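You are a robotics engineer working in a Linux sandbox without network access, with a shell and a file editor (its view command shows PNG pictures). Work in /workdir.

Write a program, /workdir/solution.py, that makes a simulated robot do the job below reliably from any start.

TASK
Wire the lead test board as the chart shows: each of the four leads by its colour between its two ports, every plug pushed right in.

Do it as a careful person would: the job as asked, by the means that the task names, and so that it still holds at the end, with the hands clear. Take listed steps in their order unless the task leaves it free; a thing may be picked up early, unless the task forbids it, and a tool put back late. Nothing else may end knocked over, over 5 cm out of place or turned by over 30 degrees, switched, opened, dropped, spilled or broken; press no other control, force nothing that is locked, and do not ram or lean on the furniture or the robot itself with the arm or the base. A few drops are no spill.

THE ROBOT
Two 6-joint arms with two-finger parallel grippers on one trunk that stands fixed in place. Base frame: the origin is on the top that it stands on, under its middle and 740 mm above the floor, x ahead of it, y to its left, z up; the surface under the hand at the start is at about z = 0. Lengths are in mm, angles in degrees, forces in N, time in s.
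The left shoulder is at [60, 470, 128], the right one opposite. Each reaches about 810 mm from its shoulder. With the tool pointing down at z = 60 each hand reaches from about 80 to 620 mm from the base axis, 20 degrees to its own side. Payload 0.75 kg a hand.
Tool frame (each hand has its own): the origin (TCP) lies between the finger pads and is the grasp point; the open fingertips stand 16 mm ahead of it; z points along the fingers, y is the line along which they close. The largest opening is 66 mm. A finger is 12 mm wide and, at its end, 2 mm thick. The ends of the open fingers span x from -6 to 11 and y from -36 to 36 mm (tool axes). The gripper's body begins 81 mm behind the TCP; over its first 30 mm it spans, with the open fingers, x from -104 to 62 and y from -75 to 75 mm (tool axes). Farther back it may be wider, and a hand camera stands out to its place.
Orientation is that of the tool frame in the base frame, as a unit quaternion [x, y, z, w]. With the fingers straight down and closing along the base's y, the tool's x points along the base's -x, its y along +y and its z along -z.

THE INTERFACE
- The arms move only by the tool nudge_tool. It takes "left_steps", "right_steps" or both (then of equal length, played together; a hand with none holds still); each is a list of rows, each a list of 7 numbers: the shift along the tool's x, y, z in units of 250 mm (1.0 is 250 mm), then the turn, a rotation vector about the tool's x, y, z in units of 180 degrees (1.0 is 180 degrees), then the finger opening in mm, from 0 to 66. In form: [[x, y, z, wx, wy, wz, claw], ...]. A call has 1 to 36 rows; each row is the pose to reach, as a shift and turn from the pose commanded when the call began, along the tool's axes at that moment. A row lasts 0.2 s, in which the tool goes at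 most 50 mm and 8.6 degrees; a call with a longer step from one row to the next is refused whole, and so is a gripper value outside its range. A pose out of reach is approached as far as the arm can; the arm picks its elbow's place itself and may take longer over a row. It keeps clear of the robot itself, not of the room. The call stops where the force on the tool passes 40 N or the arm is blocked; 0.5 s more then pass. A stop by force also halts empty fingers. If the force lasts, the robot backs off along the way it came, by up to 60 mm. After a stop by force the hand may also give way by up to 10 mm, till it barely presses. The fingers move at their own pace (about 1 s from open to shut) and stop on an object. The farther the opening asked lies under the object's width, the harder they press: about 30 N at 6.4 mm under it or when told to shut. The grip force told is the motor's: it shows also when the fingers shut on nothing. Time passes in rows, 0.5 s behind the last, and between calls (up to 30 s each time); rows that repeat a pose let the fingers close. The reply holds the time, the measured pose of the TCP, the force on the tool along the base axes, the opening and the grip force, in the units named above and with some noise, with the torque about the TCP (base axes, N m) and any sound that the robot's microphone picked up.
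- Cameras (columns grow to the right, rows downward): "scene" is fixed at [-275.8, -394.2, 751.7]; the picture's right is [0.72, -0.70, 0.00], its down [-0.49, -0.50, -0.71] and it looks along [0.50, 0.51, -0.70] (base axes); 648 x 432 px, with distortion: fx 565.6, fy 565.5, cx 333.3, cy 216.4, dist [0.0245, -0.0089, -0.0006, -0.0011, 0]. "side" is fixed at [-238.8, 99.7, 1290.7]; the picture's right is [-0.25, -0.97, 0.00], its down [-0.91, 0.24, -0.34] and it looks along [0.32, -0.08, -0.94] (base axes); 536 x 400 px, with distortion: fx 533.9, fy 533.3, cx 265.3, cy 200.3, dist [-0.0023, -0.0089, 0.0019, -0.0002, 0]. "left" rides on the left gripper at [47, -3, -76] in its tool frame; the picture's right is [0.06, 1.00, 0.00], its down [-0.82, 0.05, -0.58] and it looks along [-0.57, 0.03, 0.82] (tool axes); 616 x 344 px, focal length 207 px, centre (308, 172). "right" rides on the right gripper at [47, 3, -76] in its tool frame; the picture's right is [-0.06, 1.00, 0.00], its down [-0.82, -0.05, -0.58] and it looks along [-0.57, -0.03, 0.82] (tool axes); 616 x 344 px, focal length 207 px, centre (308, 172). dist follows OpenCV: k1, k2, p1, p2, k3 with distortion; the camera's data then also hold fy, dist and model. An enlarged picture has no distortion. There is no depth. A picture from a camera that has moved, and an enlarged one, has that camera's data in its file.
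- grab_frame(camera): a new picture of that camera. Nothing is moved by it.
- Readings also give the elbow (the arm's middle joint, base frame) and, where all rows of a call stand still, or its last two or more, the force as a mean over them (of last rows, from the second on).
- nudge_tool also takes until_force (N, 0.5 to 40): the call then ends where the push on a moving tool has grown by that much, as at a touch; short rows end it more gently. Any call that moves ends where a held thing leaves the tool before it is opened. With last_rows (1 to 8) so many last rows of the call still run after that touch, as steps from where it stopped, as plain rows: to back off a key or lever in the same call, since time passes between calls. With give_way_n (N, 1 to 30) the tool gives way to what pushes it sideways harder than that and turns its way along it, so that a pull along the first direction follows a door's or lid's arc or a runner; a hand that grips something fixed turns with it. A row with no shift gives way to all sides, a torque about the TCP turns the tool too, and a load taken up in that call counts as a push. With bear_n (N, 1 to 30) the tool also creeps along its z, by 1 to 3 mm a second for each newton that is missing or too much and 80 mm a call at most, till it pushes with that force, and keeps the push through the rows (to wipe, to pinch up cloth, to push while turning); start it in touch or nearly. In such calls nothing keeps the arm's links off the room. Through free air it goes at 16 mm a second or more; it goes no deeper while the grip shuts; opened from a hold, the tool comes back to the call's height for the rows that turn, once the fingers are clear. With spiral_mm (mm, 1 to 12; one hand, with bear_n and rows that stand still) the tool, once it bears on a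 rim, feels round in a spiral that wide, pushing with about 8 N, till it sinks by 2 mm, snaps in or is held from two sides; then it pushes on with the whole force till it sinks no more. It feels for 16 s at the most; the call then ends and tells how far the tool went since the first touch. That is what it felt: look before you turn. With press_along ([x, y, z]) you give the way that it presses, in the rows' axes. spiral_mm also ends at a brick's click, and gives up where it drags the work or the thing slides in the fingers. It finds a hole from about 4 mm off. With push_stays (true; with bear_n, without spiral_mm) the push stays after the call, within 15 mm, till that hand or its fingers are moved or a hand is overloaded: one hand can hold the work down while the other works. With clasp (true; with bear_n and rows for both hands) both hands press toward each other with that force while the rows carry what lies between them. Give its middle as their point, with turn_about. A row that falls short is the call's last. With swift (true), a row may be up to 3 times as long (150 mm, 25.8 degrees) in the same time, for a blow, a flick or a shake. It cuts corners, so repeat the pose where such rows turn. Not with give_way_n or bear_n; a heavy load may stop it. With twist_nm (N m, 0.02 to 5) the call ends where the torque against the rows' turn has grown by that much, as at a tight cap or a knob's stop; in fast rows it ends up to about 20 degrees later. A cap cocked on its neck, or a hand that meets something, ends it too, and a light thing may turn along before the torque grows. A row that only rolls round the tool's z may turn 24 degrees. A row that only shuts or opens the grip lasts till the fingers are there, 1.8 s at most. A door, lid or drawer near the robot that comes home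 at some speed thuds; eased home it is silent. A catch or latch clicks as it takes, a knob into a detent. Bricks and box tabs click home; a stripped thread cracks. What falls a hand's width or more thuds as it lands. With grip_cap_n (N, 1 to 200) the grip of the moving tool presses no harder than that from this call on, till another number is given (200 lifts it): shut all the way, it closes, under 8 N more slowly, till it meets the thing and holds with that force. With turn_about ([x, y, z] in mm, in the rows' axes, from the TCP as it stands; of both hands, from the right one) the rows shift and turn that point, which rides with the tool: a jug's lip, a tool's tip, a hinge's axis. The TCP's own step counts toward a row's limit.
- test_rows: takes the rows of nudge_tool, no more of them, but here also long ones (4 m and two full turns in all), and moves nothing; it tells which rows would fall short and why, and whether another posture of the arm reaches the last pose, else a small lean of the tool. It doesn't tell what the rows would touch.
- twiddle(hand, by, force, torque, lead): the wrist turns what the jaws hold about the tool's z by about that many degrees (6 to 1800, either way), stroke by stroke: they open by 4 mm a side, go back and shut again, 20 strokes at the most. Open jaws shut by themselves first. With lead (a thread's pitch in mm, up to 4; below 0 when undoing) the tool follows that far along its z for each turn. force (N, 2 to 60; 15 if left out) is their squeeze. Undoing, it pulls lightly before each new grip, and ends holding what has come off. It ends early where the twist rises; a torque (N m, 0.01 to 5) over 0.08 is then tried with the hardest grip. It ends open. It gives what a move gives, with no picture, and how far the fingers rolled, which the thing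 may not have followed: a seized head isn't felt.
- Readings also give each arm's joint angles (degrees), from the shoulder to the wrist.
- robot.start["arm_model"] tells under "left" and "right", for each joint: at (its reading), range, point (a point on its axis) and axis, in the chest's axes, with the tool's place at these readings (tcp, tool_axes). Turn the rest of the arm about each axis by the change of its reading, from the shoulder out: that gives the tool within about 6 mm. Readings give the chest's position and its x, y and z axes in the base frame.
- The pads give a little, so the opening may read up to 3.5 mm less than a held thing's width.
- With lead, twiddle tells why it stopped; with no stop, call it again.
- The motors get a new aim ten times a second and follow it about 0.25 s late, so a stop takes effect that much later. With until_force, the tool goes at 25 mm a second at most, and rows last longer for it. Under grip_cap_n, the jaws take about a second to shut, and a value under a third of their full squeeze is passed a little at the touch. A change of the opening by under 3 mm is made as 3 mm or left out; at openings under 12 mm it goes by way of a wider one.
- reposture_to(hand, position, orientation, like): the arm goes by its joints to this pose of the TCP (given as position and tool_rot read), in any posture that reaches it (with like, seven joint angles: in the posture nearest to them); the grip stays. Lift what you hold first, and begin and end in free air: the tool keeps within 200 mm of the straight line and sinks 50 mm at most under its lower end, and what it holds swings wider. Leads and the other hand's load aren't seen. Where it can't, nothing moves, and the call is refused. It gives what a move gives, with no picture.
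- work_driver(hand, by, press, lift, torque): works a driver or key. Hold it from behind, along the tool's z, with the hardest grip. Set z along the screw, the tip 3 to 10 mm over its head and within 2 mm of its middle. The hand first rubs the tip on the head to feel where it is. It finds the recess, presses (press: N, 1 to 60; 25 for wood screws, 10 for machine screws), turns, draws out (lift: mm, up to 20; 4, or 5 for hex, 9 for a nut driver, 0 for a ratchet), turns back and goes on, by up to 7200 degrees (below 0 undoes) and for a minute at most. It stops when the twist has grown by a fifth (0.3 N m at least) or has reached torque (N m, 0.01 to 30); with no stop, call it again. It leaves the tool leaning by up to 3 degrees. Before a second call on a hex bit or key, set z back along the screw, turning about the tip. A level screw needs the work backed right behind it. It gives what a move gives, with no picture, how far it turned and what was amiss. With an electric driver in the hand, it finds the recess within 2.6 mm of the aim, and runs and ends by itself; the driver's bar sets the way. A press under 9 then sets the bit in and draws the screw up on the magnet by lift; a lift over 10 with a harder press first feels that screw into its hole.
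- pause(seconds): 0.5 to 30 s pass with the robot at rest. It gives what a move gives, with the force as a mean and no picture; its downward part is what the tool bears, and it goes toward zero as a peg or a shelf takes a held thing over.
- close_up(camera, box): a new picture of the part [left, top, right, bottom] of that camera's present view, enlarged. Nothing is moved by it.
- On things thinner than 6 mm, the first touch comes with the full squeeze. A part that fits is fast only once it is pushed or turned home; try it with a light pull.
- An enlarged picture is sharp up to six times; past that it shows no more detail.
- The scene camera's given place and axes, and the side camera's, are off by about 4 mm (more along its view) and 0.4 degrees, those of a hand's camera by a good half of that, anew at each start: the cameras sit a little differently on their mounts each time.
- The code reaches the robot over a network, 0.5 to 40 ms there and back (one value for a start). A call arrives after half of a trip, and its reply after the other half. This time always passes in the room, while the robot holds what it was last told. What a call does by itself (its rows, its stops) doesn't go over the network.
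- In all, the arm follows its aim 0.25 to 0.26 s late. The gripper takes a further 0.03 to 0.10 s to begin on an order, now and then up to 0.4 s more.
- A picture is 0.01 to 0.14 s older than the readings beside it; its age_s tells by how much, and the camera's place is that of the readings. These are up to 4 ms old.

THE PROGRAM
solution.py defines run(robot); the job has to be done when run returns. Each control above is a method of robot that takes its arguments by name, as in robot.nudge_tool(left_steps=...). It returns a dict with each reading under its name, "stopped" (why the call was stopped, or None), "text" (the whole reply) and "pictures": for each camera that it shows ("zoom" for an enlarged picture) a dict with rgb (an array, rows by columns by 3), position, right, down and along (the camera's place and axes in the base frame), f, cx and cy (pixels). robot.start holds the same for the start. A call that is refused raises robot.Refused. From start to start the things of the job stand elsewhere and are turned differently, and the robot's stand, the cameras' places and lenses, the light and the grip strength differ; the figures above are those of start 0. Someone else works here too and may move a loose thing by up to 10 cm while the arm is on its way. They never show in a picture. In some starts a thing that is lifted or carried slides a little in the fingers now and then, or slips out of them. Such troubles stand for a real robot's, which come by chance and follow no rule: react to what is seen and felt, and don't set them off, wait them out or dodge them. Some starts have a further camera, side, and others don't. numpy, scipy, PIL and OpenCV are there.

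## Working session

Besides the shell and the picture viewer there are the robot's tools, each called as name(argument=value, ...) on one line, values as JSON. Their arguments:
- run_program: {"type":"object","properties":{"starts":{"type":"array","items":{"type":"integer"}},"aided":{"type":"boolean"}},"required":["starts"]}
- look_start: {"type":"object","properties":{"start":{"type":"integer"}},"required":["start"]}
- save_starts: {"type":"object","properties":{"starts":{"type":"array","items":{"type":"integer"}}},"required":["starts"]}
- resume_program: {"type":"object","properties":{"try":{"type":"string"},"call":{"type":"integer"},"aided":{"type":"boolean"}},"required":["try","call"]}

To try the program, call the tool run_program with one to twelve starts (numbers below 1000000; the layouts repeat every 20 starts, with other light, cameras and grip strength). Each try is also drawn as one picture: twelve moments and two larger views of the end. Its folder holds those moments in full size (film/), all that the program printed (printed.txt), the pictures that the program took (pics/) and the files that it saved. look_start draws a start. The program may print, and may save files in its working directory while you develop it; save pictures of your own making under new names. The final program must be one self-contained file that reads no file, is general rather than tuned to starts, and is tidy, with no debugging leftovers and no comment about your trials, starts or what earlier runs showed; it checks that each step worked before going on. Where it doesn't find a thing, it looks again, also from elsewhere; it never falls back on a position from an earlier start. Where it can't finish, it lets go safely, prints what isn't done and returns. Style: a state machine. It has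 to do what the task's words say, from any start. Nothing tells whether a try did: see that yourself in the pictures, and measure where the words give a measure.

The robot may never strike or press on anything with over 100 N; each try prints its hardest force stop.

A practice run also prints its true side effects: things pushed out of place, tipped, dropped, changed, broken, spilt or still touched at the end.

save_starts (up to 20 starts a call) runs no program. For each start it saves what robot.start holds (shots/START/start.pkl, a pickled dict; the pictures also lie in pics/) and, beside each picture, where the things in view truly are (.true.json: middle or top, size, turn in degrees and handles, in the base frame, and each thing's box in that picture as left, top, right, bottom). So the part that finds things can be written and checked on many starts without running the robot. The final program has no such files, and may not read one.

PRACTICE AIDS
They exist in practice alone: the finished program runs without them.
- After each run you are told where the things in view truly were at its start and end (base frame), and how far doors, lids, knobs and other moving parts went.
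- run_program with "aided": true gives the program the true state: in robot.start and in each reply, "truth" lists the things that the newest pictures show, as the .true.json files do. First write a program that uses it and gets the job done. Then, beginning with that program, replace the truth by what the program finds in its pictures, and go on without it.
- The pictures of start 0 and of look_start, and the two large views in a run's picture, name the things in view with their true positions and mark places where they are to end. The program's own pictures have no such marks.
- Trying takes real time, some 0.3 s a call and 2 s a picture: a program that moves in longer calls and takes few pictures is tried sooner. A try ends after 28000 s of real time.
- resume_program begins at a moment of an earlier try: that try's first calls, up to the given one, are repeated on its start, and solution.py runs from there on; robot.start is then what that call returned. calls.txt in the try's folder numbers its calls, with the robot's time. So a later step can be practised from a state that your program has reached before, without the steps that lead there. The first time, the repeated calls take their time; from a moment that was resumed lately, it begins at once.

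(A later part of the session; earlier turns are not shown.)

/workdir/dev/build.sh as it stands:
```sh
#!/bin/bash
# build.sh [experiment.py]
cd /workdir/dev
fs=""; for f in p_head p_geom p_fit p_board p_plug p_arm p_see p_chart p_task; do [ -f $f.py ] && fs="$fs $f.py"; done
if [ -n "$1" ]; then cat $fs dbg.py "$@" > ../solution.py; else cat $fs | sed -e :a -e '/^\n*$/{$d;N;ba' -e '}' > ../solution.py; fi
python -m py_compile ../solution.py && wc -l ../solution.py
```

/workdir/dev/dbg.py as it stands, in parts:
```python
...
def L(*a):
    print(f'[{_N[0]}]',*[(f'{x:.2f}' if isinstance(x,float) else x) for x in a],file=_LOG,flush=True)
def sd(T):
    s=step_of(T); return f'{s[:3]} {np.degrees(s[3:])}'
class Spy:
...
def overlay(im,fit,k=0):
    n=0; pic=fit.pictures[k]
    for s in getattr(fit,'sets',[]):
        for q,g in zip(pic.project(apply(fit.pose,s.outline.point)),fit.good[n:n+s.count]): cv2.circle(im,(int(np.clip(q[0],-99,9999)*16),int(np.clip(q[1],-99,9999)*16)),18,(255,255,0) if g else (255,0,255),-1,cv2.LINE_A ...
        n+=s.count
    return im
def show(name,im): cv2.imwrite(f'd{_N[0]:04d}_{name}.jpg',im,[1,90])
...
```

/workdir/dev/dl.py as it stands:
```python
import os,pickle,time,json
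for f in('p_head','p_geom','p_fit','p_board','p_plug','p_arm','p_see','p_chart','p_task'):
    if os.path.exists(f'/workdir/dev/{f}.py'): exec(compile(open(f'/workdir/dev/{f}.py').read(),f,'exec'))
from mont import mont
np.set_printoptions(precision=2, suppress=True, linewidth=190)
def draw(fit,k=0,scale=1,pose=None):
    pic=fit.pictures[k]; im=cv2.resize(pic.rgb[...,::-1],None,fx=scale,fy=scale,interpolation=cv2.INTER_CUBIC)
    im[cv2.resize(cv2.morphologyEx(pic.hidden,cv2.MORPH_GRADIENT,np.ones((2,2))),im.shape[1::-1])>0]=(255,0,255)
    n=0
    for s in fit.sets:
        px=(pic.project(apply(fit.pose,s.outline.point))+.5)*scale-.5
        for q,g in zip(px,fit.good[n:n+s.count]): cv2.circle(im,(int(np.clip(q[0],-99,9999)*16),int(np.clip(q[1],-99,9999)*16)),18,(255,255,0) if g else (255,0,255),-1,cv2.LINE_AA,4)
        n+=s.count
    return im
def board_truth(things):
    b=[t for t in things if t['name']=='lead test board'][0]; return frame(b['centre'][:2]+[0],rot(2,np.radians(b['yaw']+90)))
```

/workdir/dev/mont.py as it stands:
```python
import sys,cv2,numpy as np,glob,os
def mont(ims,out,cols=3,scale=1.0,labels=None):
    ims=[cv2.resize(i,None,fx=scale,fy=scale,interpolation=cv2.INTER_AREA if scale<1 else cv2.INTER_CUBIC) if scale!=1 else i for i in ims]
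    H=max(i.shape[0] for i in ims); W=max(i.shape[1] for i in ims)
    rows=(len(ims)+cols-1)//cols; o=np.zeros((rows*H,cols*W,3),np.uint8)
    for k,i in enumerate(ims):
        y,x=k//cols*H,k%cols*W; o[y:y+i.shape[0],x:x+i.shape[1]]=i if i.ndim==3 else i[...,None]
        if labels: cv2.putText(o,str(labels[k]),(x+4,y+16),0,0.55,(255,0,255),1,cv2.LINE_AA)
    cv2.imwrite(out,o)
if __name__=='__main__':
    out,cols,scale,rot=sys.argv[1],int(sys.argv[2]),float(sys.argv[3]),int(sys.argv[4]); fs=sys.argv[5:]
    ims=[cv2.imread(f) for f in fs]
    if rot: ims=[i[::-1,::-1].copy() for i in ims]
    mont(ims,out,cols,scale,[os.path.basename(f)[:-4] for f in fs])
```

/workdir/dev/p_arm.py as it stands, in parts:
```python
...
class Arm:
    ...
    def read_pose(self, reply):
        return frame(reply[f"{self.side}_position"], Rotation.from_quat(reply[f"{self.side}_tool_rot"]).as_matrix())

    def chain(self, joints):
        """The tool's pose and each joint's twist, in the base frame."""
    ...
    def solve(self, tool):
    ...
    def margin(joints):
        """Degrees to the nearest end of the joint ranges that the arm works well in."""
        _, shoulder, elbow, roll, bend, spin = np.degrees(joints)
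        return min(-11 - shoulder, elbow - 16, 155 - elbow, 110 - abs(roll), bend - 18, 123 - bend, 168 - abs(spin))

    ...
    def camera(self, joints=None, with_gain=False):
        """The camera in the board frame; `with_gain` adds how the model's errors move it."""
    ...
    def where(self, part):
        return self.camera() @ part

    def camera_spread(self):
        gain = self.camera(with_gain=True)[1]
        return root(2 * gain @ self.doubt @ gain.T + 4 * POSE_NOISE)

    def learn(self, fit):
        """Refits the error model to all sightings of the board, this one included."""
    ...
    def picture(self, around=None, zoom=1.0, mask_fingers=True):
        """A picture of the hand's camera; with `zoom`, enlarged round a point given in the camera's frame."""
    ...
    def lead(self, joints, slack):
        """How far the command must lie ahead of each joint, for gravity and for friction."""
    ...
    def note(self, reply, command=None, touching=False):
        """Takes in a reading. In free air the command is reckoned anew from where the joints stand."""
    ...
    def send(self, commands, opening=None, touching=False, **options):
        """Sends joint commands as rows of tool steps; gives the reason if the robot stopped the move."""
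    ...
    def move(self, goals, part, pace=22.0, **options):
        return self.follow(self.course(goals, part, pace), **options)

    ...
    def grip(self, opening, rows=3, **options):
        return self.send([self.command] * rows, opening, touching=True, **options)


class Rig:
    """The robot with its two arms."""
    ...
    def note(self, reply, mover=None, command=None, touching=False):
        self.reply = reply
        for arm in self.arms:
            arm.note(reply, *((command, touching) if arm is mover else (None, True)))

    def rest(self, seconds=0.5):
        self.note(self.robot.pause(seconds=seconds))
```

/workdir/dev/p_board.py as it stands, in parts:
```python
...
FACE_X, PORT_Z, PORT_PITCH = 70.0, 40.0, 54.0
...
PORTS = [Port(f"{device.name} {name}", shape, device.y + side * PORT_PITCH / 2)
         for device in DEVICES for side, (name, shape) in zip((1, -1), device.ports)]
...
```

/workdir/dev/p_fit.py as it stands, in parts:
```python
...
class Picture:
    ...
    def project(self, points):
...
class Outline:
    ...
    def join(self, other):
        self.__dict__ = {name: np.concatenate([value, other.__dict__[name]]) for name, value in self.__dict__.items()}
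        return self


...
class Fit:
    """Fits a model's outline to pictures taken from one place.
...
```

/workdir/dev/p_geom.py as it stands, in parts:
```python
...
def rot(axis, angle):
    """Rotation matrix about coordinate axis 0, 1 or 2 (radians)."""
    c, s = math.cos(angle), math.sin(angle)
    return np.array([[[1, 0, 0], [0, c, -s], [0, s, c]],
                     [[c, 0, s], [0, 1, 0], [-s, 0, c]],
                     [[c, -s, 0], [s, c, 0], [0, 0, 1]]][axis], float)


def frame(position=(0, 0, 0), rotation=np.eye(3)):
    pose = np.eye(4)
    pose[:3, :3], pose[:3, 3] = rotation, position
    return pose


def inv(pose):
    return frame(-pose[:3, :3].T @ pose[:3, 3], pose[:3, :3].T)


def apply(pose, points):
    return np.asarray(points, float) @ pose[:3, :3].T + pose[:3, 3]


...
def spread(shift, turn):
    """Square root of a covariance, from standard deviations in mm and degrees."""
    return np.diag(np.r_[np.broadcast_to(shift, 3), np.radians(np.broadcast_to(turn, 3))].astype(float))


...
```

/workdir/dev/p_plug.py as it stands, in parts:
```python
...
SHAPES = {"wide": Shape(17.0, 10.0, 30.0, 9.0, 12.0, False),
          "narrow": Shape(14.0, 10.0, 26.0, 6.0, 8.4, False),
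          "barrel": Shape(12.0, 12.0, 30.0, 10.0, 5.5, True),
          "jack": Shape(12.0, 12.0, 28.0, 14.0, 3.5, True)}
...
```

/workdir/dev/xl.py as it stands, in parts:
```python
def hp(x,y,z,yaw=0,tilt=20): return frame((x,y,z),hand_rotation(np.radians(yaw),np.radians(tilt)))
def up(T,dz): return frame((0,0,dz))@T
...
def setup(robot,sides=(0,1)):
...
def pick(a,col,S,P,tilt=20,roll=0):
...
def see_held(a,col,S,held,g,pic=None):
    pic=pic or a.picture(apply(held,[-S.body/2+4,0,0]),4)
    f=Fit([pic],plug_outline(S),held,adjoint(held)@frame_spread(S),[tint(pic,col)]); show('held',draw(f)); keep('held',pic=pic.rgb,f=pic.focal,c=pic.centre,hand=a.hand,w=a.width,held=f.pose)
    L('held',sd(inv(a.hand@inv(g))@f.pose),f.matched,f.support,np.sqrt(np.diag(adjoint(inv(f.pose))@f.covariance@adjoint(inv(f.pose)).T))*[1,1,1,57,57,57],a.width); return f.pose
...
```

View /workdir/v/a.png

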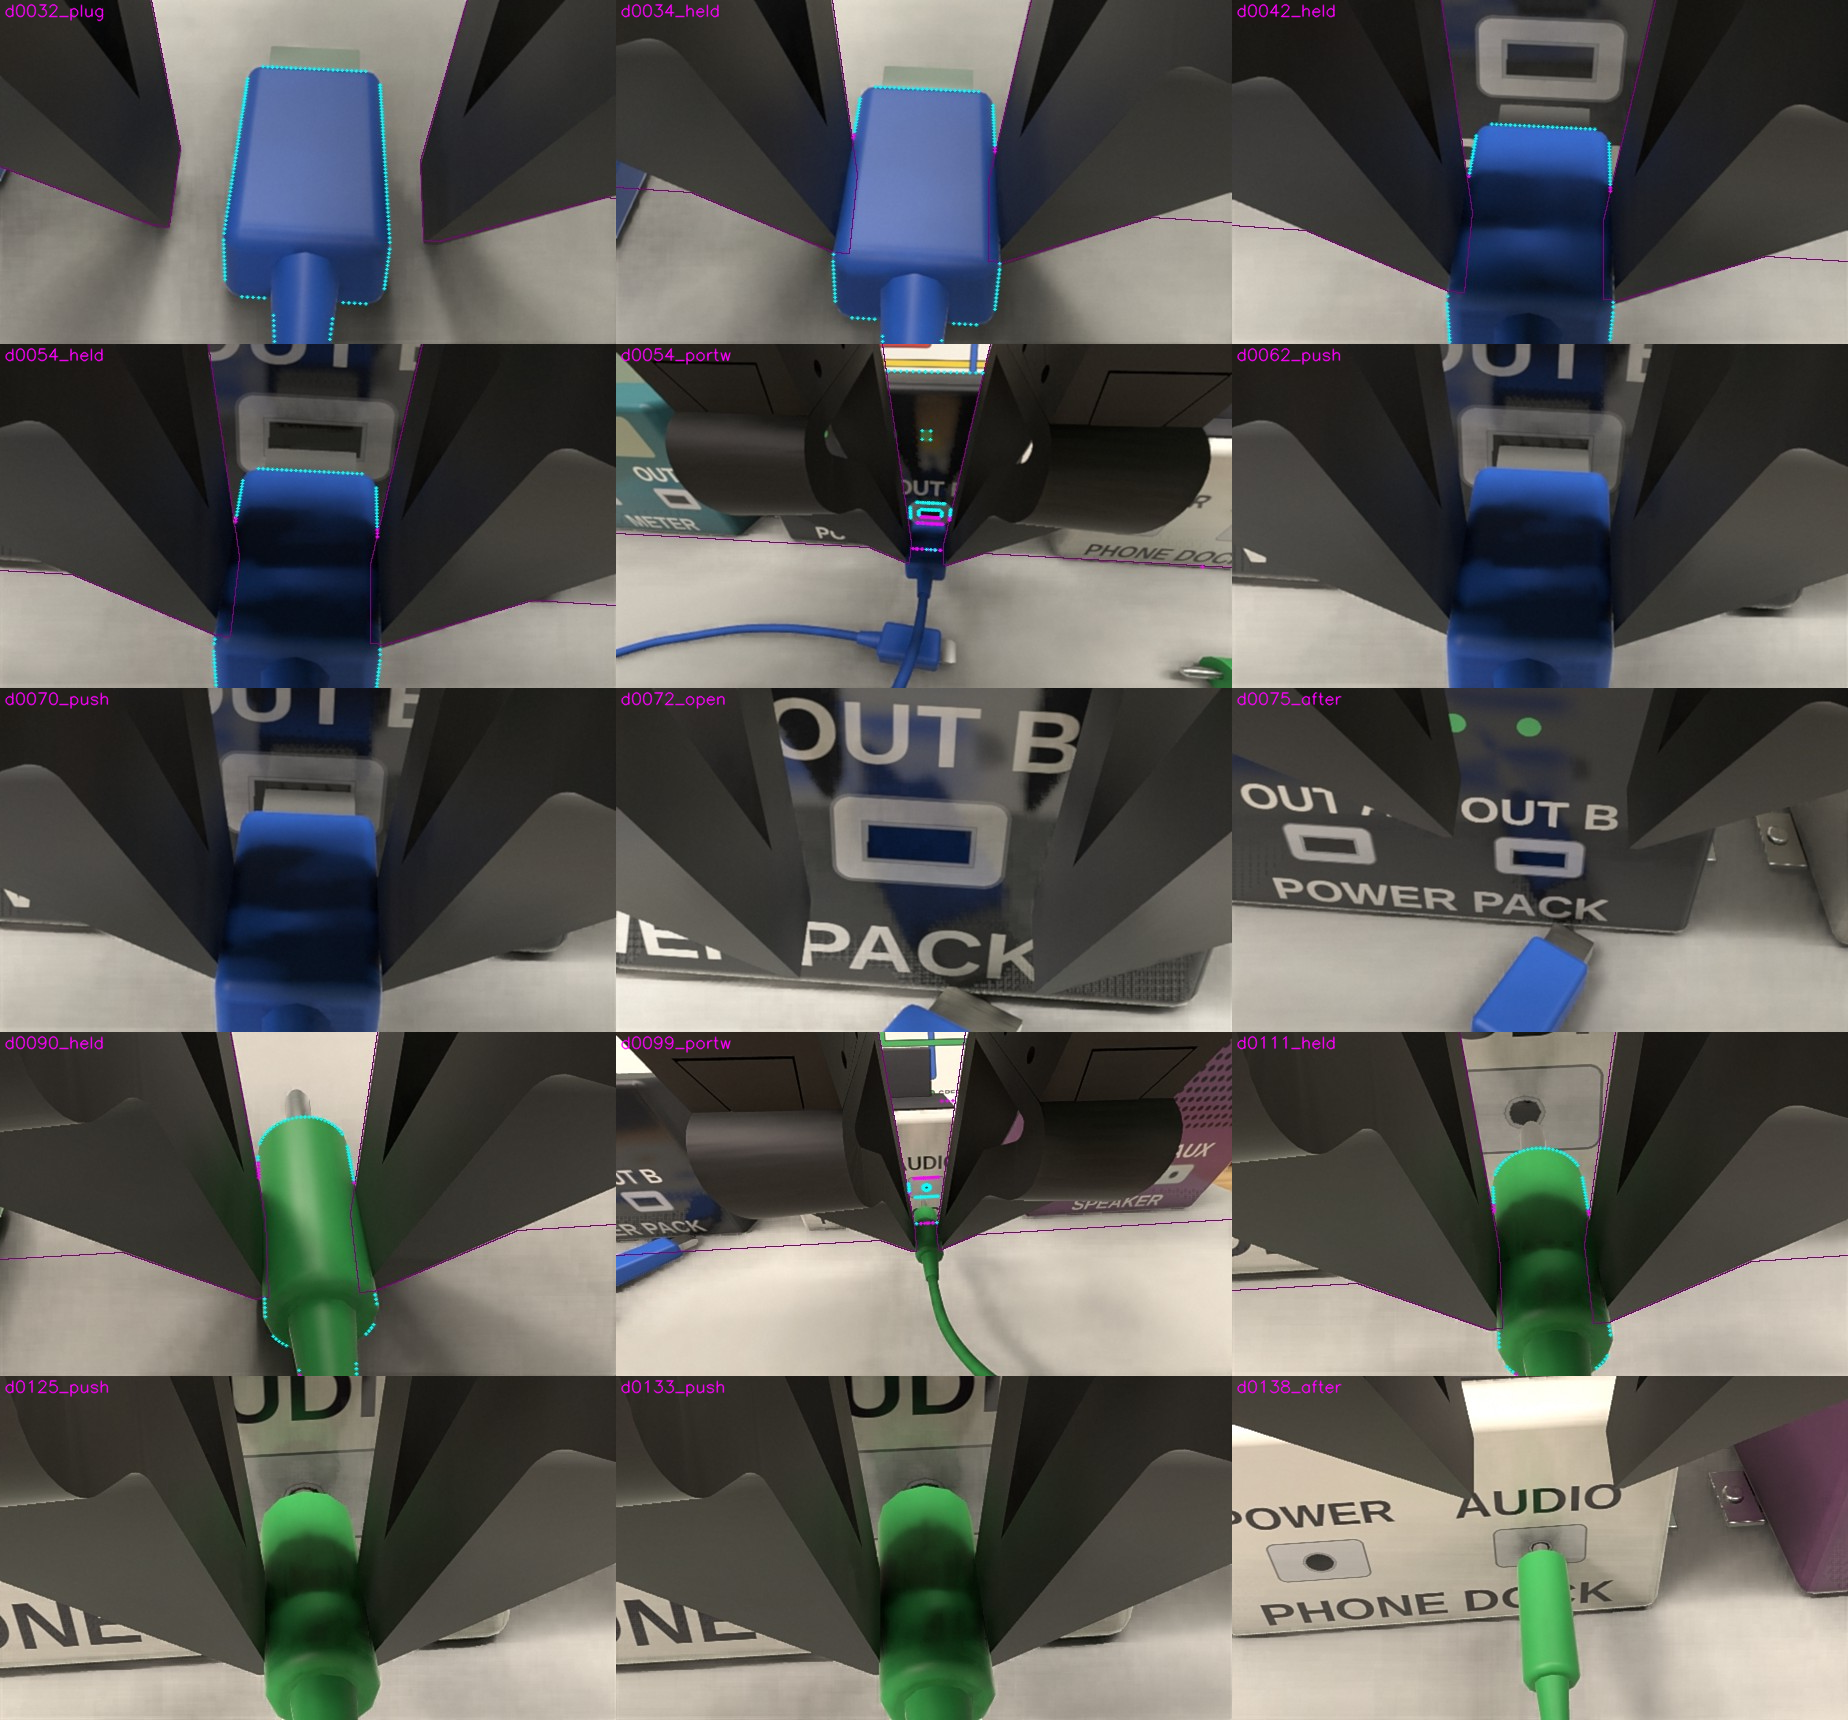

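```bash
cd /workdir/dev; cat > x3.py <<'E'
def look(a,col,S,held,g,seat,tag):
    pics=[a.picture(),a.picture(apply(held,[-8,0,0]),3.5)]
    held=see_held(a,col,S,held,g,pics[1])
    for p in pics:
        pts=np.array([[x,y,z] for x in(-S.body-10,S.tip*.0) for y in(-S.width/2,S.width/2) for z in(-S.height/2,S.height/2+.6)])
        cv2.fillConvexPoly(p.hidden,cv2.convexHull(p.project(apply(held,pts)).astype(np.int32)),255)
    f=Fit(pics,board_outline,inv(a.camera()),np.c_[a.camera_spread(),spread(1.5,.5)])
    show(tag,overlay(pics[1].rgb[...,::-1].copy(),f,1))
    L(tag,'seen',sd(inv(seat)@inv(f.pose)@held),'model',sd(inv(seat)@a.where(held)),f.matched,f.support,np.array(a.rig.reply[a.side+'_force']),a.width)
    return held,f
def insert(a,col,S,port,held,g,force=25,off=(0,0)):
    seat=frame((FACE_X,port.y,PORT_Z))
    def back(d): return frame((-d-S.tip,*off))@seat
    a.move([up(back(40),20),back(10)],held)
    for d in (10,4):
        a.move([back(d)],held,pace=4)
        held,f=look(a,col,S,held,g,seat,'near')
        if f.support>.6: a.learn(f)
    a.move([back(2)],held,pace=4)
    held,f=look(a,col,S,held,g,seat,'near')
    way=(a.mount@held)[:3,0]
    t0=a.rig.reply['time_s']
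    r=a.send([a.command]*2,touching=True,bear_n=force,spiral_mm=3,press_along=way.tolist()); L('spiral',r,a.rig.reply['time_s']-t0)
    held,f=look(a,col,S,held,g,seat,'pushed')
    a.note(a.rig.reply)
    a.grip(S.width+10,5); show('open',a.picture(apply(held,[-4,0,0]),4).rgb[...,::-1]); a.rig.rest(); 
    a.note(a.rig.reply); L('opened',sd(inv(seat)@a.where(held)))
    a.move([frame((-8,0,25))@a.where(a.hand),frame((-20,0,60))@a.where(a.hand)],a.hand,pace=8)
    show('after',a.picture(apply(inv(a.camera()),seat[:3,3]),3).rgb[...,::-1])
def run(robot):
    robot=Spy(robot); rig=setup(robot); l,r=rig.arms
    S=SHAPES['wide']; held,g=pick(l,'blue',S,frame((-34,55,13),rot(2,-np.pi/2)))
    insert(l,'blue',S,PORTS[3],held,g)
    l.move([hp(-70,280,150)],l.hand)
    S=SHAPES['jack']; held,g=pick(r,'green',S,frame((10,-55,14),rot(2,np.pi/2)))
    insert(r,'green',S,PORTS[5],held,g)
    held,g=pick(r,'green',S,frame((-34,-55,14),rot(2,np.pi/2)))
    insert(r,'green',S,PORTS[7],held,g,30)
    r.move([hp(-70,-280,150)],r.hand)
    S=SHAPES['barrel']; held,g=pick(l,'yellow',S,frame((-86,55,14),rot(2,-np.pi/2)))
    insert(l,'yellow',S,PORTS[4],held,g)
    l.move([hp(-70,280,150)],l.hand)
E
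./build.sh xl.py x3.py
```

```text
832 ../solution.py
```

run_program(starts=[19], aided=true)

```text
start 19: the program ran to its end; ended at 196 s after 155 calls; force stops 1, the hardest at 48 N; side effects: none; picture: runs/009_start19/film.png
truly, at the start (base frame, mm): red lead middle [188.0, -216.0, 10.0]; red wide plug middle [165.0, -73.0, 13.0], turned 0.0 degrees; red narrow plug middle [209.0, -71.0, 13.0], turned 0.0 degrees; yellow lead middle [185.0, 213.0, 10.0]; yellow wide plug middle [164.0, 69.0, 13.0], turned -180.0 degrees; yellow barrel plug middle [208.0, 69.0, 14.0], turned -180.0 degrees; blue lead middle [281.0, 213.0, 10.0]; blue wide plug middle [260.0, 69.0, 13.0], turned -180.0 degrees; blue narrow plug middle [304.0, 69.0, 13.0], turned -180.0 degrees; green lead middle [284.0, -215.0, 10.0]; green jack plug middle [261.0, -68.0, 14.0], turned 0.0 degrees; green jack plug middle [305.0, -68.0, 14.0], turned 0.0 degrees; lead test board middle [294.0, -1.0, 69.0], turned -90.0 degrees; wiring chart middle [593.0, 2.0, 133.0], turned -89.0 degrees; blue polishing cloth middle [359.0, 524.0, 18.0], its own corners [[299.0, 597.0, 9.0], [337.0, 515.0, 1.0], [346.0, 469.0, 4.0], [412.0, 604.0, 1.0]], 26% lying open
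truly, at the end (base frame, mm): red lead middle [217.0, -228.0, 10.0]; red wide plug middle [194.0, -86.0, 13.0], turned 0.0 degrees; red narrow plug middle [239.0, -83.0, 13.0], turned 1.0 degrees; yellow lead middle [196.0, 197.0, 10.0]; yellow wide plug middle [187.0, 50.0, 13.0], turned -175.0 degrees; yellow barrel plug middle [230.0, 56.0, 14.0], turned -175.0 degrees; blue lead middle [264.0, 150.0, 17.0]; blue wide plug middle [372.0, 59.0, 40.0], turned -87.0 degrees; blue narrow plug middle [329.0, 61.0, 13.0], turned -180.0 degrees; green lead middle [312.0, -252.0, 20.0]; green jack plug middle [398.0, -276.0, 40.0], turned -86.0 degrees; green jack plug middle [384.0, -111.0, 40.0], turned -85.0 degrees; blue polishing cloth middle [359.0, 524.0, 18.0], its own corners [[299.0, 597.0, 9.0], [337.0, 515.0, 1.0], [346.0, 469.0, 4.0], [412.0, 604.0, 1.0]], 26% lying open; lead test board middle [323.0, -9.0, 69.0], turned -86.0 degrees; purple t-shirt middle [418.0, -568.0, 44.0], its own corners (two of the hem, then the upper outer ends) [[512.0, -560.0, 4.0], [408.0, -587.0, 2.0], [499.0, -439.0, 12.0], [487.0, -627.0, 1.0]], the middle of its top edge [308.0, -536.0, 4.0], 12% lying open
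```

```bash
cd /workdir/runs/009_start19; grep -v -E '\] (held|board|plug)' log.txt; python ../../dev/mont.py ../../v/a.png 3 1 1 $(ls *.jpg | grep -E 'pushed|open|after')
```

```text
[29] at [-0.39  1.58  1.45] [ 0.19 -0.27  0.13]
[31] at [-0.27 -0.09  0.43] [0.16 0.05 0.28]
[32] in hand [ 0.34  0.18 -0.51] [-0.16  0.26 -0.2 ]
[33] grip 16.00 23.90
[40] near seen [-15.68   0.29   0.55] [ 0.16 -0.36 -0.72] model [-18.18  -0.59   0.57] [ 0.04 -0.18 -0.36] 116 0.82 [-4.4  9.1  0.7] 16.00
[43] near seen [-11.35  -0.86   0.32] [-0.23 -0.24  0.04] model [-12.54  -0.53   1.19] [ 0.01  0.17 -0.23] 131 0.88 [-3.6  6.9 -0.3] 16.00
[46] near seen [-10.4   -0.62   0.36] [-0.31 -0.21  0.03] model [-10.91  -0.52   0.88] [-0.05  0.08 -0.15] 127 0.85 [-1.7  1.3  2.5] 16.00
[47]   robot: stopped in row 2 (left hand): it sank and bears again, or is held from two sides; the commanded pose is now the measured one ['the left tool went since the first touch: [11.2, 0.4, 1.2]', 'heard: snap', 'stopped in row 2 (left hand): it sank and bears again, or is held from two sides; the commanded pose is now the measured one']
[47] spiral stopped in row 2 (left hand): it sank and bears again, or is held from two sides; the commanded pose is now the measured one 16.80
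[49] pushed seen [ 0.72  0.18 -0.26] [ 0.19  4.7  -0.29] model [ 3.83  0.04 -0.6 ] [ 0.18  4.22 -0.44] 120 0.92 [ 1.7 -0.9 -0.2] 16.00
[52] opened [ 3.32 -0.22 -1.5 ] [ 0.15  4.23 -0.91]
[64] at [ 0.36 -0.49  0.12] [-0.01 -0.25  0.07]
[64] at [ 0.36 -0.49  0.12] [-0.01 -0.25  0.07]
[65] in hand [-0.51  0.37 -0.08] [ 0.01  0.09 -0.12]
[66] grip 10.60 24.50
[73] near seen [-22.44   0.56  -3.32] [-0.04 -0.1   0.64] model [-25.05   0.59  -0.27] [-0.07  0.25  0.61] 51 0.86 [ 2.   6.9 -3.5] 10.60
[76] near seen [-16.16   0.48  -0.7 ] [-0.19 -0.48  0.28] model [-17.31   0.34   0.62] [-0.2  -0.29  0.25] 29 0.71 [-5.1 -9.8 -0.4] 10.60
[79] near seen [-14.75   0.44  -1.32] [ 0.38 -0.36 -0.47] model [-16.6    0.33   0.08] [-0.06 -0.18  0.01] 43 0.66 [-4.1 -7.7  0.9] 10.60
[80]   robot: stopped in row 2 (right hand): it sank and bears again, or is held from two sides; the commanded pose is now the measured one ['the right tool went since the first touch: [7.1, 0.1, -2.2]', 'stopped in row 2 (right hand): it sank and bears again, or is held from two sides; the commanded pose is now the measured one']
[80] spiral stopped in row 2 (right hand): it sank and bears again, or is held from two sides; the commanded pose is now the measured one 3.90
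[82] pushed seen [ 0.05 -1.42 -3.46] [-0.28 -3.86 -0.9 ] model [-1.42 -0.22 -2.23] [-0.15 -3.45 -0.82] 78 0.85 [2.9 3.7 1.1] 10.80
[85] opened [-2.7   0.43 -2.48] [-0.06 -3.11 -0.46]
[94] at [1.09 0.46 0.31] [ 0.18 -0.04 -0.  ]
[96] at [-0.28  0.57  0.77] [-0.01 -0.2   0.12]
[97] in hand [ 0.04 -0.61  0.05] [ 0.    0.27 -0.01]
[98] grip 10.60 24.00
[105] near seen [-28.32   0.22   1.52] [ 0.32  0.27 -0.15] model [-22.96  -0.64   0.24] [-0.1  -0.03  0.06] 60 0.76 [-5.6 -5.5  0.8] 10.60
[108] near seen [-20.08   0.98   0.38] [0.36 0.75 0.27] model [-19.4    0.71  -0.43] [0.26 0.71 0.27] 48 0.94 [-7.6 -5.1 -1. ] 10.60
[111] near seen [-15.74   0.39   0.47] [ 0.08  0.19 -0.78] model [-16.02   0.33   0.43] [-0.12  0.26 -0.03] 58 0.72 [-5.8 -4.2 -0.1] 10.60
[112]   robot: None ['the right tool went since the first touch: [62.0, -3.2, -3.1]']
[112] spiral None 8.80
[114] pushed seen [49.04 -0.56 -3.97] [-0.47 -0.09  2.02] model [50.96 -2.82 -3.68] [-0.67 -0.18  1.69] 15 0.09 [-22.6  -8.4  -7.1] 10.60
[117] opened [52.54 -1.52 -1.65] [-0.74 -0.42  2.16]
[129] at [1.11 1.75 9.  ] [ 0.17 -1.07  0.14]
[131] at [3.28 2.12 8.85] [-0.05 -1.22  0.43]
[132] in hand [-3.17 -1.28 -8.36] [ 0.07  1.14 -0.26]
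[133]   robot: stopped in row 1 (left hand): the force on the tool passed its limit at 48 N (the readings are from after the stop); the commanded pose is now the measured one ['stops so far: 1, the hardest at 48 N', 'stopped in row 1 (left hand): the force on the tool passed its limit at 48 N (the readings are from after the stop); the commanded pose is now the measured one']
[133] grip 17.20 0.10
[135]   robot: None ['stops so far: 1, the hardest at 48 N']
[137]   robot: None ['stops so far: 1, the hardest at 48 N']
[138]   robot: None ['stops so far: 1, the hardest at 48 N']
[140] near seen [-20.04   3.58  -3.31] [ 0.48 -0.09  0.12] model [-20.45   1.59  -4.04] [ 0.36  0.04 -0.14] 10 0.40 [-4.9 12.5 -0.7] 0.00
[141]   robot: None ['stops so far: 1, the hardest at 48 N']
[143] near seen [-14.43  -2.32   0.26] [ 0.12  0.24 -0.74] model [-14.86  -0.66   0.29] [ 0.04  0.3  -0.31] 10 0.15 [-6.5 16.  -0.8] 0.00
[144]   robot: None ['stops so far: 1, the hardest at 48 N']
[146] near seen [-11.58  -2.43  -0.43] [-0.12 -0.79 -0.7 ] model [-12.08  -0.87   0.5 ] [-0.25 -0.76 -0.31] 9 0.11 [ 0.9 -2.6  3.6] 0.00
[147]   robot: None ['the left tool went since the first touch: [-1.3, 0.1, 0.3]', 'stops so far: 1, the hardest at 48 N']
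[147] spiral None 20.70
[149] pushed seen [43.27 -1.74 -1.64] [ 0.36 -0.1  -1.18] model [42.57 -0.67 -0.51] [-0.2  -0.05 -0.62] 21 0.13 [ -5.4 -17.7   2.1] 0.00
[150]   robot: None ['stops so far: 1, the hardest at 48 N']
[152]   robot: None ['stops so far: 1, the hardest at 48 N']
[152] opened [41.07 -1.17 -2.21] [-0.29  0.19 -0.76]
[153]   robot: None ['stops so far: 1, the hardest at 48 N']
[155]   robot: None ['stops so far: 1, the hardest at 48 N']
```

View /workdir/v/a.png

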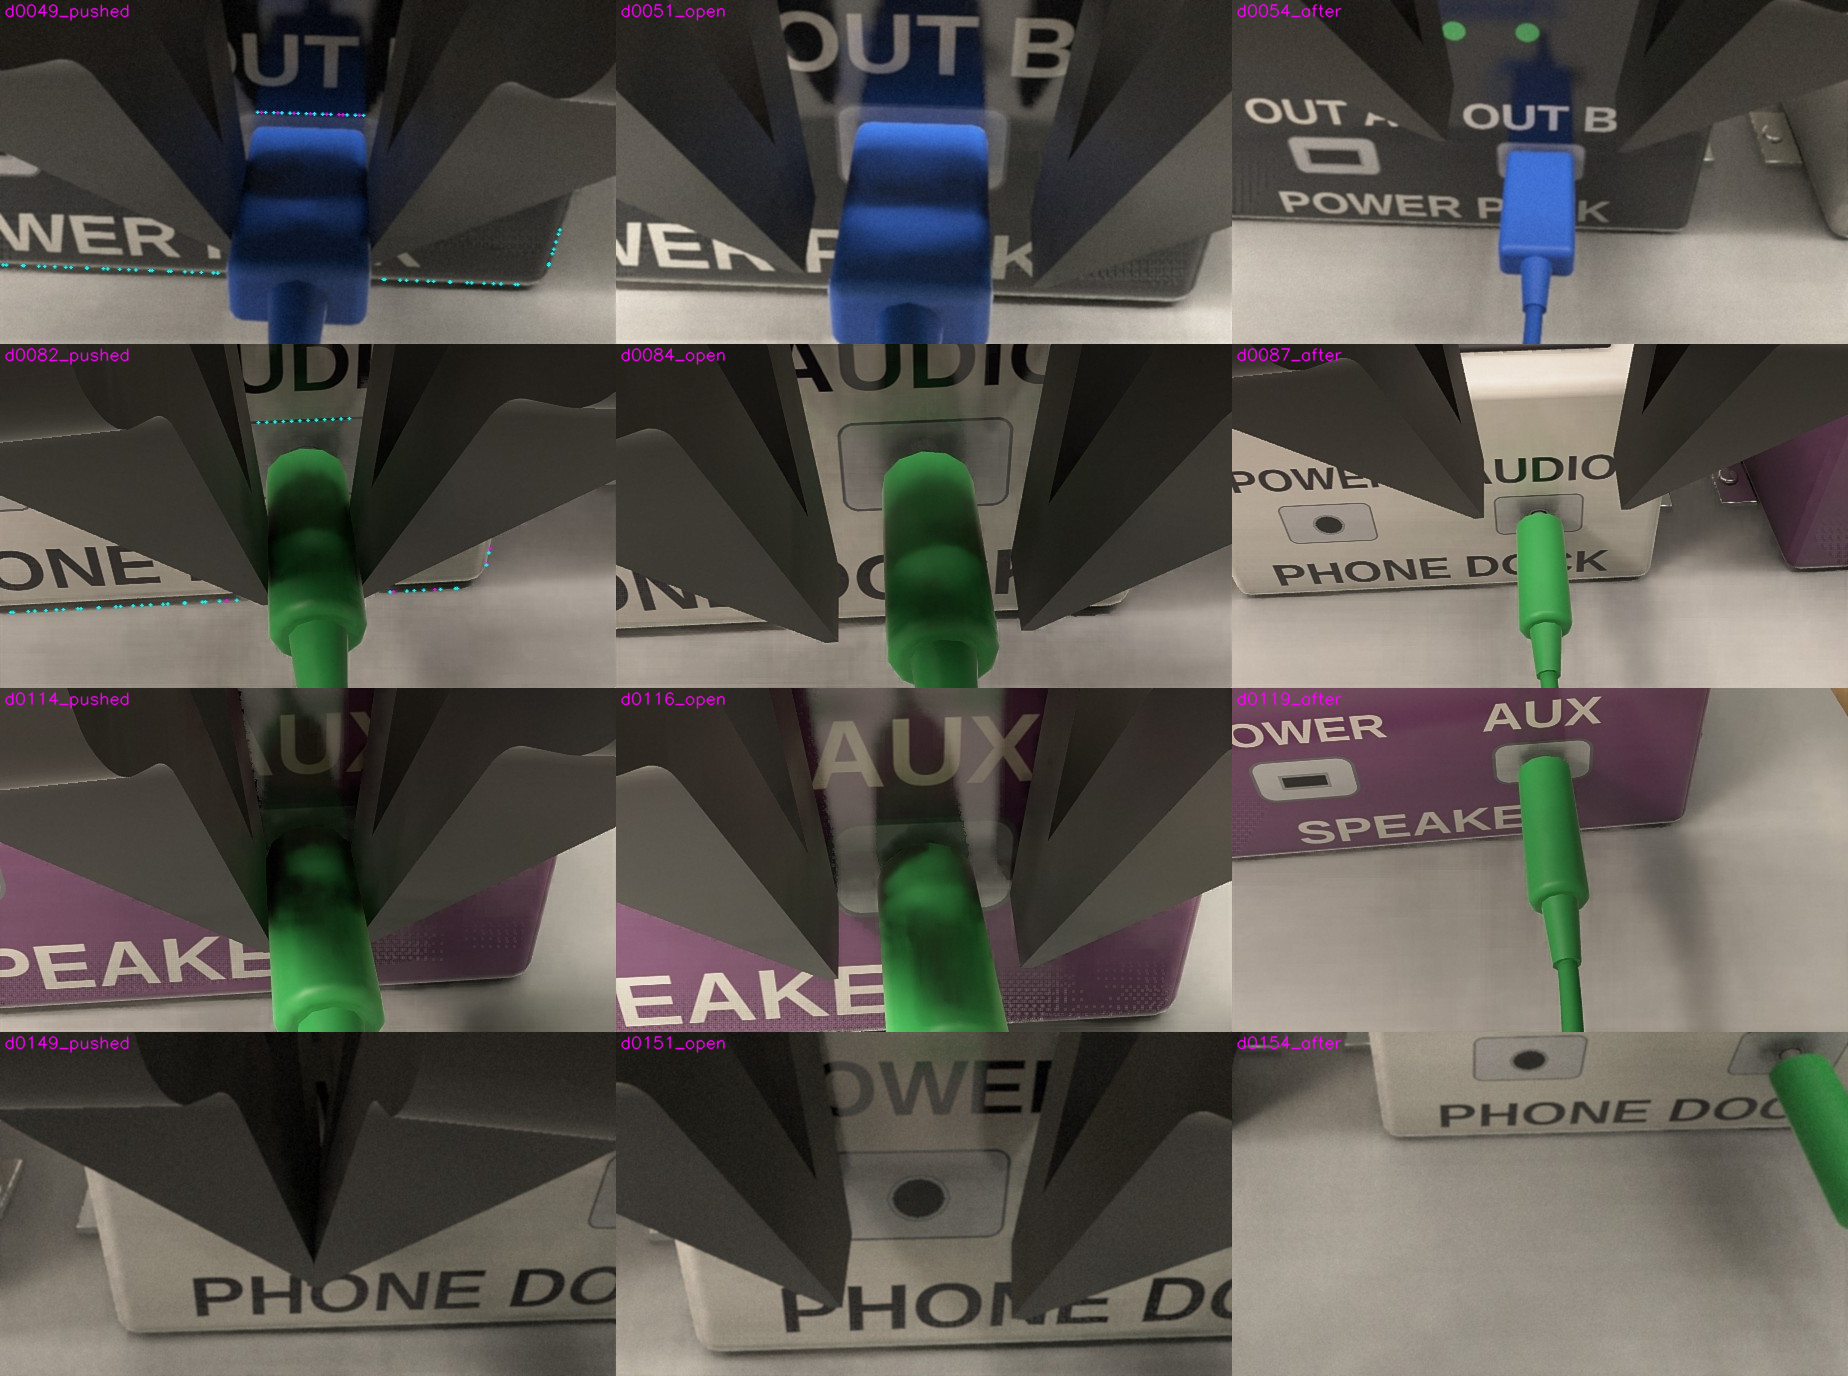

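```bash
cd /workdir/dev; cat explib.py | head -70; python - <<'E'
import pickle
st,log,rec=pickle.load(open('../runs/004_start19/log.pkl','rb'))
print(len(log)); print({k:(v if k!='text' else '') for k,v in log[5].items()} if isinstance(log[5],dict) else log[5])
E
```

```text
import numpy as np, cv2, pickle, time
from scipy.spatial.transform import Rotation as Rot
np.set_printoptions(precision=2, suppress=True, linewidth=160)
DOWN=np.diag([-1.,1,-1])
def rz(a): return Rot.from_euler('z',a,degrees=True).as_matrix()
def ry(a): return Rot.from_euler('y',a,degrees=True).as_matrix()
def rx(a): return Rot.from_euler('x',a,degrees=True).as_matrix()
def ori(yaw,tilt): return rz(yaw)@ry(-tilt)@DOWN
class X:
    def __init__(s,robot):
        s.r=robot; s.last=robot.start; s.log=[]; s.claw={h:s.last[h+'_gripper_width'] for h in('left','right')}
    def pose(s,h): return np.array(s.last[h+'_position']),Rot.from_quat(s.last[h+'_tool_rot']).as_matrix()
    def call(s,name,tag='',**k):
        t=time.time(); r=getattr(s.r,name)(**k)
        if 'left_position' in r: s.last=r
        s.log.append((name,tag,k,r)); return r
    def rows(s,h,p,R,claw,step=40,hold=0,n=None):
        p0,R0=s.pose(h); d=R0.T@(np.array(p)-p0); w=np.degrees(Rot.from_matrix(R0.T@R).as_rotvec())
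        n=n or int(max(1,np.ceil(np.linalg.norm(d)/step),np.ceil(np.linalg.norm(w)/8)))
        rows=[list(d*i/n/250)+list(w*i/n/180)+[claw] for i in range(1,n+1)]
        return [[float(a) for a in r] for r in rows+[rows[-1]]*hold]
    def go(s,h,p,R,claw=None,step=40,hold=0,it=1,**k):
        if claw is not None: s.claw[h]=claw
        for i in range(it):
            r=s.call('nudge_tool',**{h+'_steps':s.rows(h,p,R,s.claw[h],step,hold)},**k)
            p1,R1=s.pose(h)
            print('go',h,np.array(p,float),'err',p1-p,np.degrees(Rot.from_matrix(R1@R.T).as_rotvec()),'F',r[h+'_force'],'w',r[h+'_gripper_width'],r['stopped'],'t',r['time_s'])
        return r
    def save(s,name='log.pkl'): pickle.dump((s.r.start,s.log),open(name,'wb'))
def proj(pic,P):
    d=np.asarray(P,float)-pic['position']; z=d@pic['along']
    return np.stack([pic['cx']+pic['f']*(d@pic['right'])/z,pic['cy']+pic['f']*(d@pic['down'])/z],-1)
class Y(X):
    """tracks the commanded pose"""
    def __init__(s,robot):
        super().__init__(robot); s.cmd={h:(s.pose(h)[0]+[0,0,5],DOWN.copy()) for h in('left','right')}; s.rec=[]
    def to(s,tg,step=40,hold=0,n=None,tag='',claw=None,**k):
        a={}; N=1
        for h,(p,R) in tg.items():
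            p0,R0=s.cmd[h]; d=R0.T@(np.array(p)-p0); w=np.degrees(Rot.from_matrix(R0.T@R).as_rotvec()); a[h]=(d,w)
            N=max(N,int(np.ceil(np.linalg.norm(d)/step)),int(np.ceil(np.linalg.norm(w)/8)))
            if claw is not None: s.claw[h]=claw
        N=n or N; kw={}
        for h,(d,w) in a.items():
            rows=[[float(v) for v in list(d*i/N/250)+list(w*i/N/180)+[s.claw[h]]] for i in range(1,N+1)]
            kw[h+'_steps']=rows+[rows[-1]]*hold; s.cmd[h]=(np.array(tg[h][0],float),tg[h][1])
        r=s.call('nudge_tool',tag,**kw,**k); s.rec.append((tag,dict(s.cmd),r))
        if r['stopped']: print(tag,r['stopped'])
        return r
    def wait(s,t,tag='wait'):
        r=s.call('pause',tag,seconds=t); s.rec.append((tag,dict(s.cmd),r))
    def save(s,name='log.pkl'): pickle.dump((s.r.start,s.log,s.rec),open(name,'wb'))
def zoom(x,h,P,k,tag=''):
    p,R=x.pose(h); sg=1 if h=='left' else -1
    pic=x.call('grab_frame',tag,camera=h)['pictures'][h]; u,v=proj(pic,P); w,hh=616/k/2,344/k/2
    u=np.clip(u,w,616-w); v=np.clip(v,hh,344-hh)
    return x.call('close_up',tag,camera=h,box=[float(u-w),float(v-hh),float(u+w),float(v+hh)])
155
('grab_frame', ('dev', 255), {'camera': 'left'}, {'stopped': None, 'text': 'taken', 'taken': '', 'truth': [{'name': 'red lead', 'centre': [188.0, -216.0, 10.0], 'corners': [[165.0, -95.0, 13.0], [173.0, -322.0, 10.0], [205.0, -323.0, 10.0], [209.0, -91.0, 13.0]], 'top_z': 13.0}, {'name': 'red wide plug', 'centre': [165.0, -73.0, 13.0], 'size': [17.0, 10.0, 49.0], 'yaw': 0.0, 'tilt': 90, 'foot_top_z': [8.0, 18.0]}, {'name': 'red narrow plug', 'centre': [209.0, -71.0, 13.0], 'size': [14.0, 10.0, 42.0], 'yaw': 0.0, 'tilt': 90, 'foot_top_z': [8.0, 18.0]}, {'name': 'yellow lead', 'centre': [185.0, 213.0, 10.0], 'corners': [[164.0, 316.0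, 10.0], [164.0, 91.0, 13.0], [208.0, 91.0, 14.0], [198.0, 317.0, 10.0]], 'top_z': 14.0}, {'name': 'yellow wide plug', 'centre': [164.0, 69.0, 13.0], 'size': [17.0, 10.0, 49.0], 'yaw': -180.0, 'tilt': 90, 'foot_top_z': [8.0, 18.0]}, {'name': 'yellow barrel plug', 'centre': [208.0, 69.0, 14.0], 'size': [12.0, 12.0, 50.0], 'yaw': -180.0, 'tilt': 90, 'foot_top_z': [8.0, 20.0]}, {'name': 'blue lead', 'centre': [281.0, 213.0, 10.0], 'corners': [[268.0, 321.0, 10.0], [260.0, 92.0, 13.0], [304.0, 88.0, 13.0], [297.0, 322.0, 10.0]], 'top_z': 13.0}, {'name': 'blue wide plug', 'centre': [260.0, 69.0, 13.0], 'size': [17.0, 10.0, 49.0], 'yaw': -180.0, 'tilt': 90, 'foot_top_z': [8.0, 18.0]}, {'name': 'blue narrow plug', 'centre': [304.0, 69.0, 13.0], 'size': [14.0, 10.0, 42.0], 'yaw': -180.0, 'tilt': 90, 'foot_top_z': [8.0, 18.0]}, {'name': 'green lead', 'centre': [284.0, -215.0, 10.0], 'corners': [[261.0, -92.0, 14.0], [271.0, -322.0, 10.0], [300.0, -325.0, 10.0], [305.0, -92.0, 14.0]], 'top_z': 14.0}, {'name': 'green jack plug', 'centre': [261.0, -68.0, 14.0], 'size': [12.0, 12.0, 52.0], 'yaw': 0.0, 'tilt': 90, 'foot_top_z': [8.0, 20.0]}, {'name': 'green jack plug', 'centre': [305.0, -68.0, 14.0], 'size': [12.0, 12.0, 52.0], 'yaw': 0.0, 'tilt': 90, 'foot_top_z': [8.0, 20.0]}, {'name': 'blue polishing cloth', 'centre': [359.0, 524.0, 18.0], 'corners': [[286.0, 578.0, 3.0], [357.0, 422.0, 1.0], [450.0, 470.0, 9.0], [412.0, 604.0, 1.0]], 'top_z': 58.0, 'own_corners': [[299.0, 597.0, 9.0], [337.0, 515.0, 1.0], [346.0, 469.0, 4.0], [412.0, 604.0, 1.0]], 'lies_open': 0.26}, {'name': 'lead test board', 'centre': [294.0, -1.0, 69.0], 'size': [740.0, 310.0, 138.0], 'yaw': -90.0, 'tilt': 0, 'foot_top_z': [0.0, 138.0]}, {'name': 'purple t-shirt', 'centre': [418.0, -568.0, 44.0], 'corners': [[333.0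, -467.0, 2.0], [355.0, -643.0, 61.0], [508.0, -639.0, 3.0], [483.0, -420.0, 7.0]], 'top_z': 144.0, 'own_corners': [[512.0, -560.0, 4.0], [408.0, -587.0, 2.0], [499.0, -439.0, 12.0], [487.0, -627.0, 1.0]], 'lies_open': 0.12, 'neck': [308.0, -536.0, 4.0]}, {'name': 'wiring chart', 'centre': [593.0, 2.0, 133.0], 'size': [420.0, 193.0, 265.0], 'yaw': -89.0, 'tilt': 0, 'foot_top_z': [0.0, 265.0]}], 'pictures': {'left': {'position': array([233.1, 321.5, 151.9]), 'right': array([ 0.4139,  0.9101, -0.0202]), 'down': array([ 0.5183, -0.2174,  0.8272]), 'along': array([ 0.7484, -0.3528, -0.5616]), 'f': 207.4, 'cx': 308.0, 'cy': 172.0, 'age_s': 0.056, 'rgb': array([[[201, 193, 176],
        [199, 188, 174],
        [189, 180, 166],
        ...,
        [ 87, 141, 186],
        [ 84, 139, 183],
        [ 81, 139, 182]],

       [[192, 181, 169],
        [195, 183, 171],
        [189, 180, 166],
        ...,
        [ 85, 137, 185],
        [ 86, 137, 185],
        [ 88, 140, 187]],

       [[191, 179, 168],
        [194, 183, 169],
        [189, 179, 166],
        ...,
        [ 83, 138, 185],
        [ 87, 140, 188],
        [ 88, 140, 187]],

       ...,

       [[ 22,  21,  19],
        [ 25,  24,  21],
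        [ 25,  23,  18],
        ...,
        [ 23,  24,  19],
        [ 24,  21,  16],
        [ 21,  19,  14]],

       [[ 21,  20,  17],
        [ 25,  24,  21],
        [ 20,  20,  16],
        ...,
        [ 24,  23,  18],
        [ 25,  22,  15],
        [ 19,  16,  12]],

       [[ 20,  20,  16],
        [ 17,  17,  13],
        [ 13,  14,   9],
        ...,
        [ 24,  23,  18],
        [ 17,  19,  13],
        [ 16,  16,  12]]], shape=(344, 616, 3), dtype=uint8)}}})
```

```bash
cd /workdir/dev; cat > st1.py <<'E'
from dl import *
for run in ('004_start19','005_start10','005_start13','005_start5'):
    st,log,rec=pickle.load(open(f'../runs/{run}/log.pkl','rb'))
    class R: start=st
    rig=Rig(R,board_truth(st['truth']))
    for a in rig.arms:
        D=[]
        for tag,cmd,r in rec:
            q=a.solve(a.read_pose(r)); c=a.solve(frame(*cmd[a.side]))
            if a.margin(q)<0 or a.margin(c)<0: continue
            if D and np.abs(D[-1][0]-q).max()<1e-3: continue
            tool,tw=a.chain(q); F=np.array(r[a.side+'_force']); M=np.array(r[a.side+'_ft_torque'])*1000+np.cross(tool[:3,3],F)
            D.append((q,c-q,-tw.T@np.r_[F,M]/1000,a.lead(q,0),a.lead(q,1)-a.lead(q,0)))
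        if len(D)<15: continue
        q,e,t,sag,band=map(np.array,zip(*D)); out=[]
        for i in range(6):
            A=np.c_[e[:,i],sag[:,i],np.ones(len(q)),q[:,1:5]]; c=np.linalg.lstsq(A,t[:,i],rcond=None)[0]
            out.append(f'K{c[0]:.0f} sd{np.std(A@c-t[:,i]):.2f} max{np.percentile(np.abs(t[:,i]),75):.2f}')
        print(run,a.side,len(D),' | '.join(out))
E
python st1.py
```

```text
004_start19 left 43 K79 sd0.63 max0.85 | K3 sd0.46 max0.55 | K21 sd1.69 max2.52 | K-2 sd0.14 max0.16 | K-10 sd1.20 max1.49 | K-1 sd0.03 max0.03
004_start19 right 40 K-1 sd0.71 max0.83 | K-4 sd0.55 max0.88 | K13 sd1.83 max3.47 | K-3 sd0.19 max0.33 | K-46 sd1.28 max1.87 | K-0 sd0.03 max0.03
005_start10 left 71 K36 sd0.35 max0.45 | K-2 sd0.70 max0.77 | K257 sd1.13 max2.95 | K-2 sd0.17 max0.21 | K-59 sd1.17 max1.82 | K-0 sd0.03 max0.03
005_start10 right 76 K22 sd0.36 max0.38 | K8 sd0.80 max1.07 | K274 sd1.13 max3.14 | K8 sd0.16 max0.20 | K-60 sd1.20 max1.91 | K1 sd0.04 max0.04
005_start13 left 75 K62 sd0.34 max0.46 | K-1 sd0.95 max1.11 | K260 sd1.36 max3.17 | K-4 sd0.13 max0.15 | K-104 sd1.44 max1.84 | K-1 sd0.03 max0.03
005_start13 right 78 K46 sd0.39 max0.54 | K-14 sd0.83 max1.10 | K261 sd1.17 max3.14 | K2 sd0.16 max0.20 | K-79 sd1.12 max1.72 | K1 sd0.03 max0.04
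005_start5 left 76 K34 sd0.41 max0.50 | K7 sd0.76 max1.01 | K235 sd1.44 max2.81 | K1 sd0.12 max0.13 | K-18 sd1.26 max1.71 | K-1 sd0.03 max0.04
005_start5 right 76 K31 sd0.34 max0.35 | K10 sd0.77 max1.01 | K264 sd1.05 max3.03 | K3 sd0.13 max0.15 | K-73 sd1.17 max1.62 | K-1 sd0.03 max0.04
```

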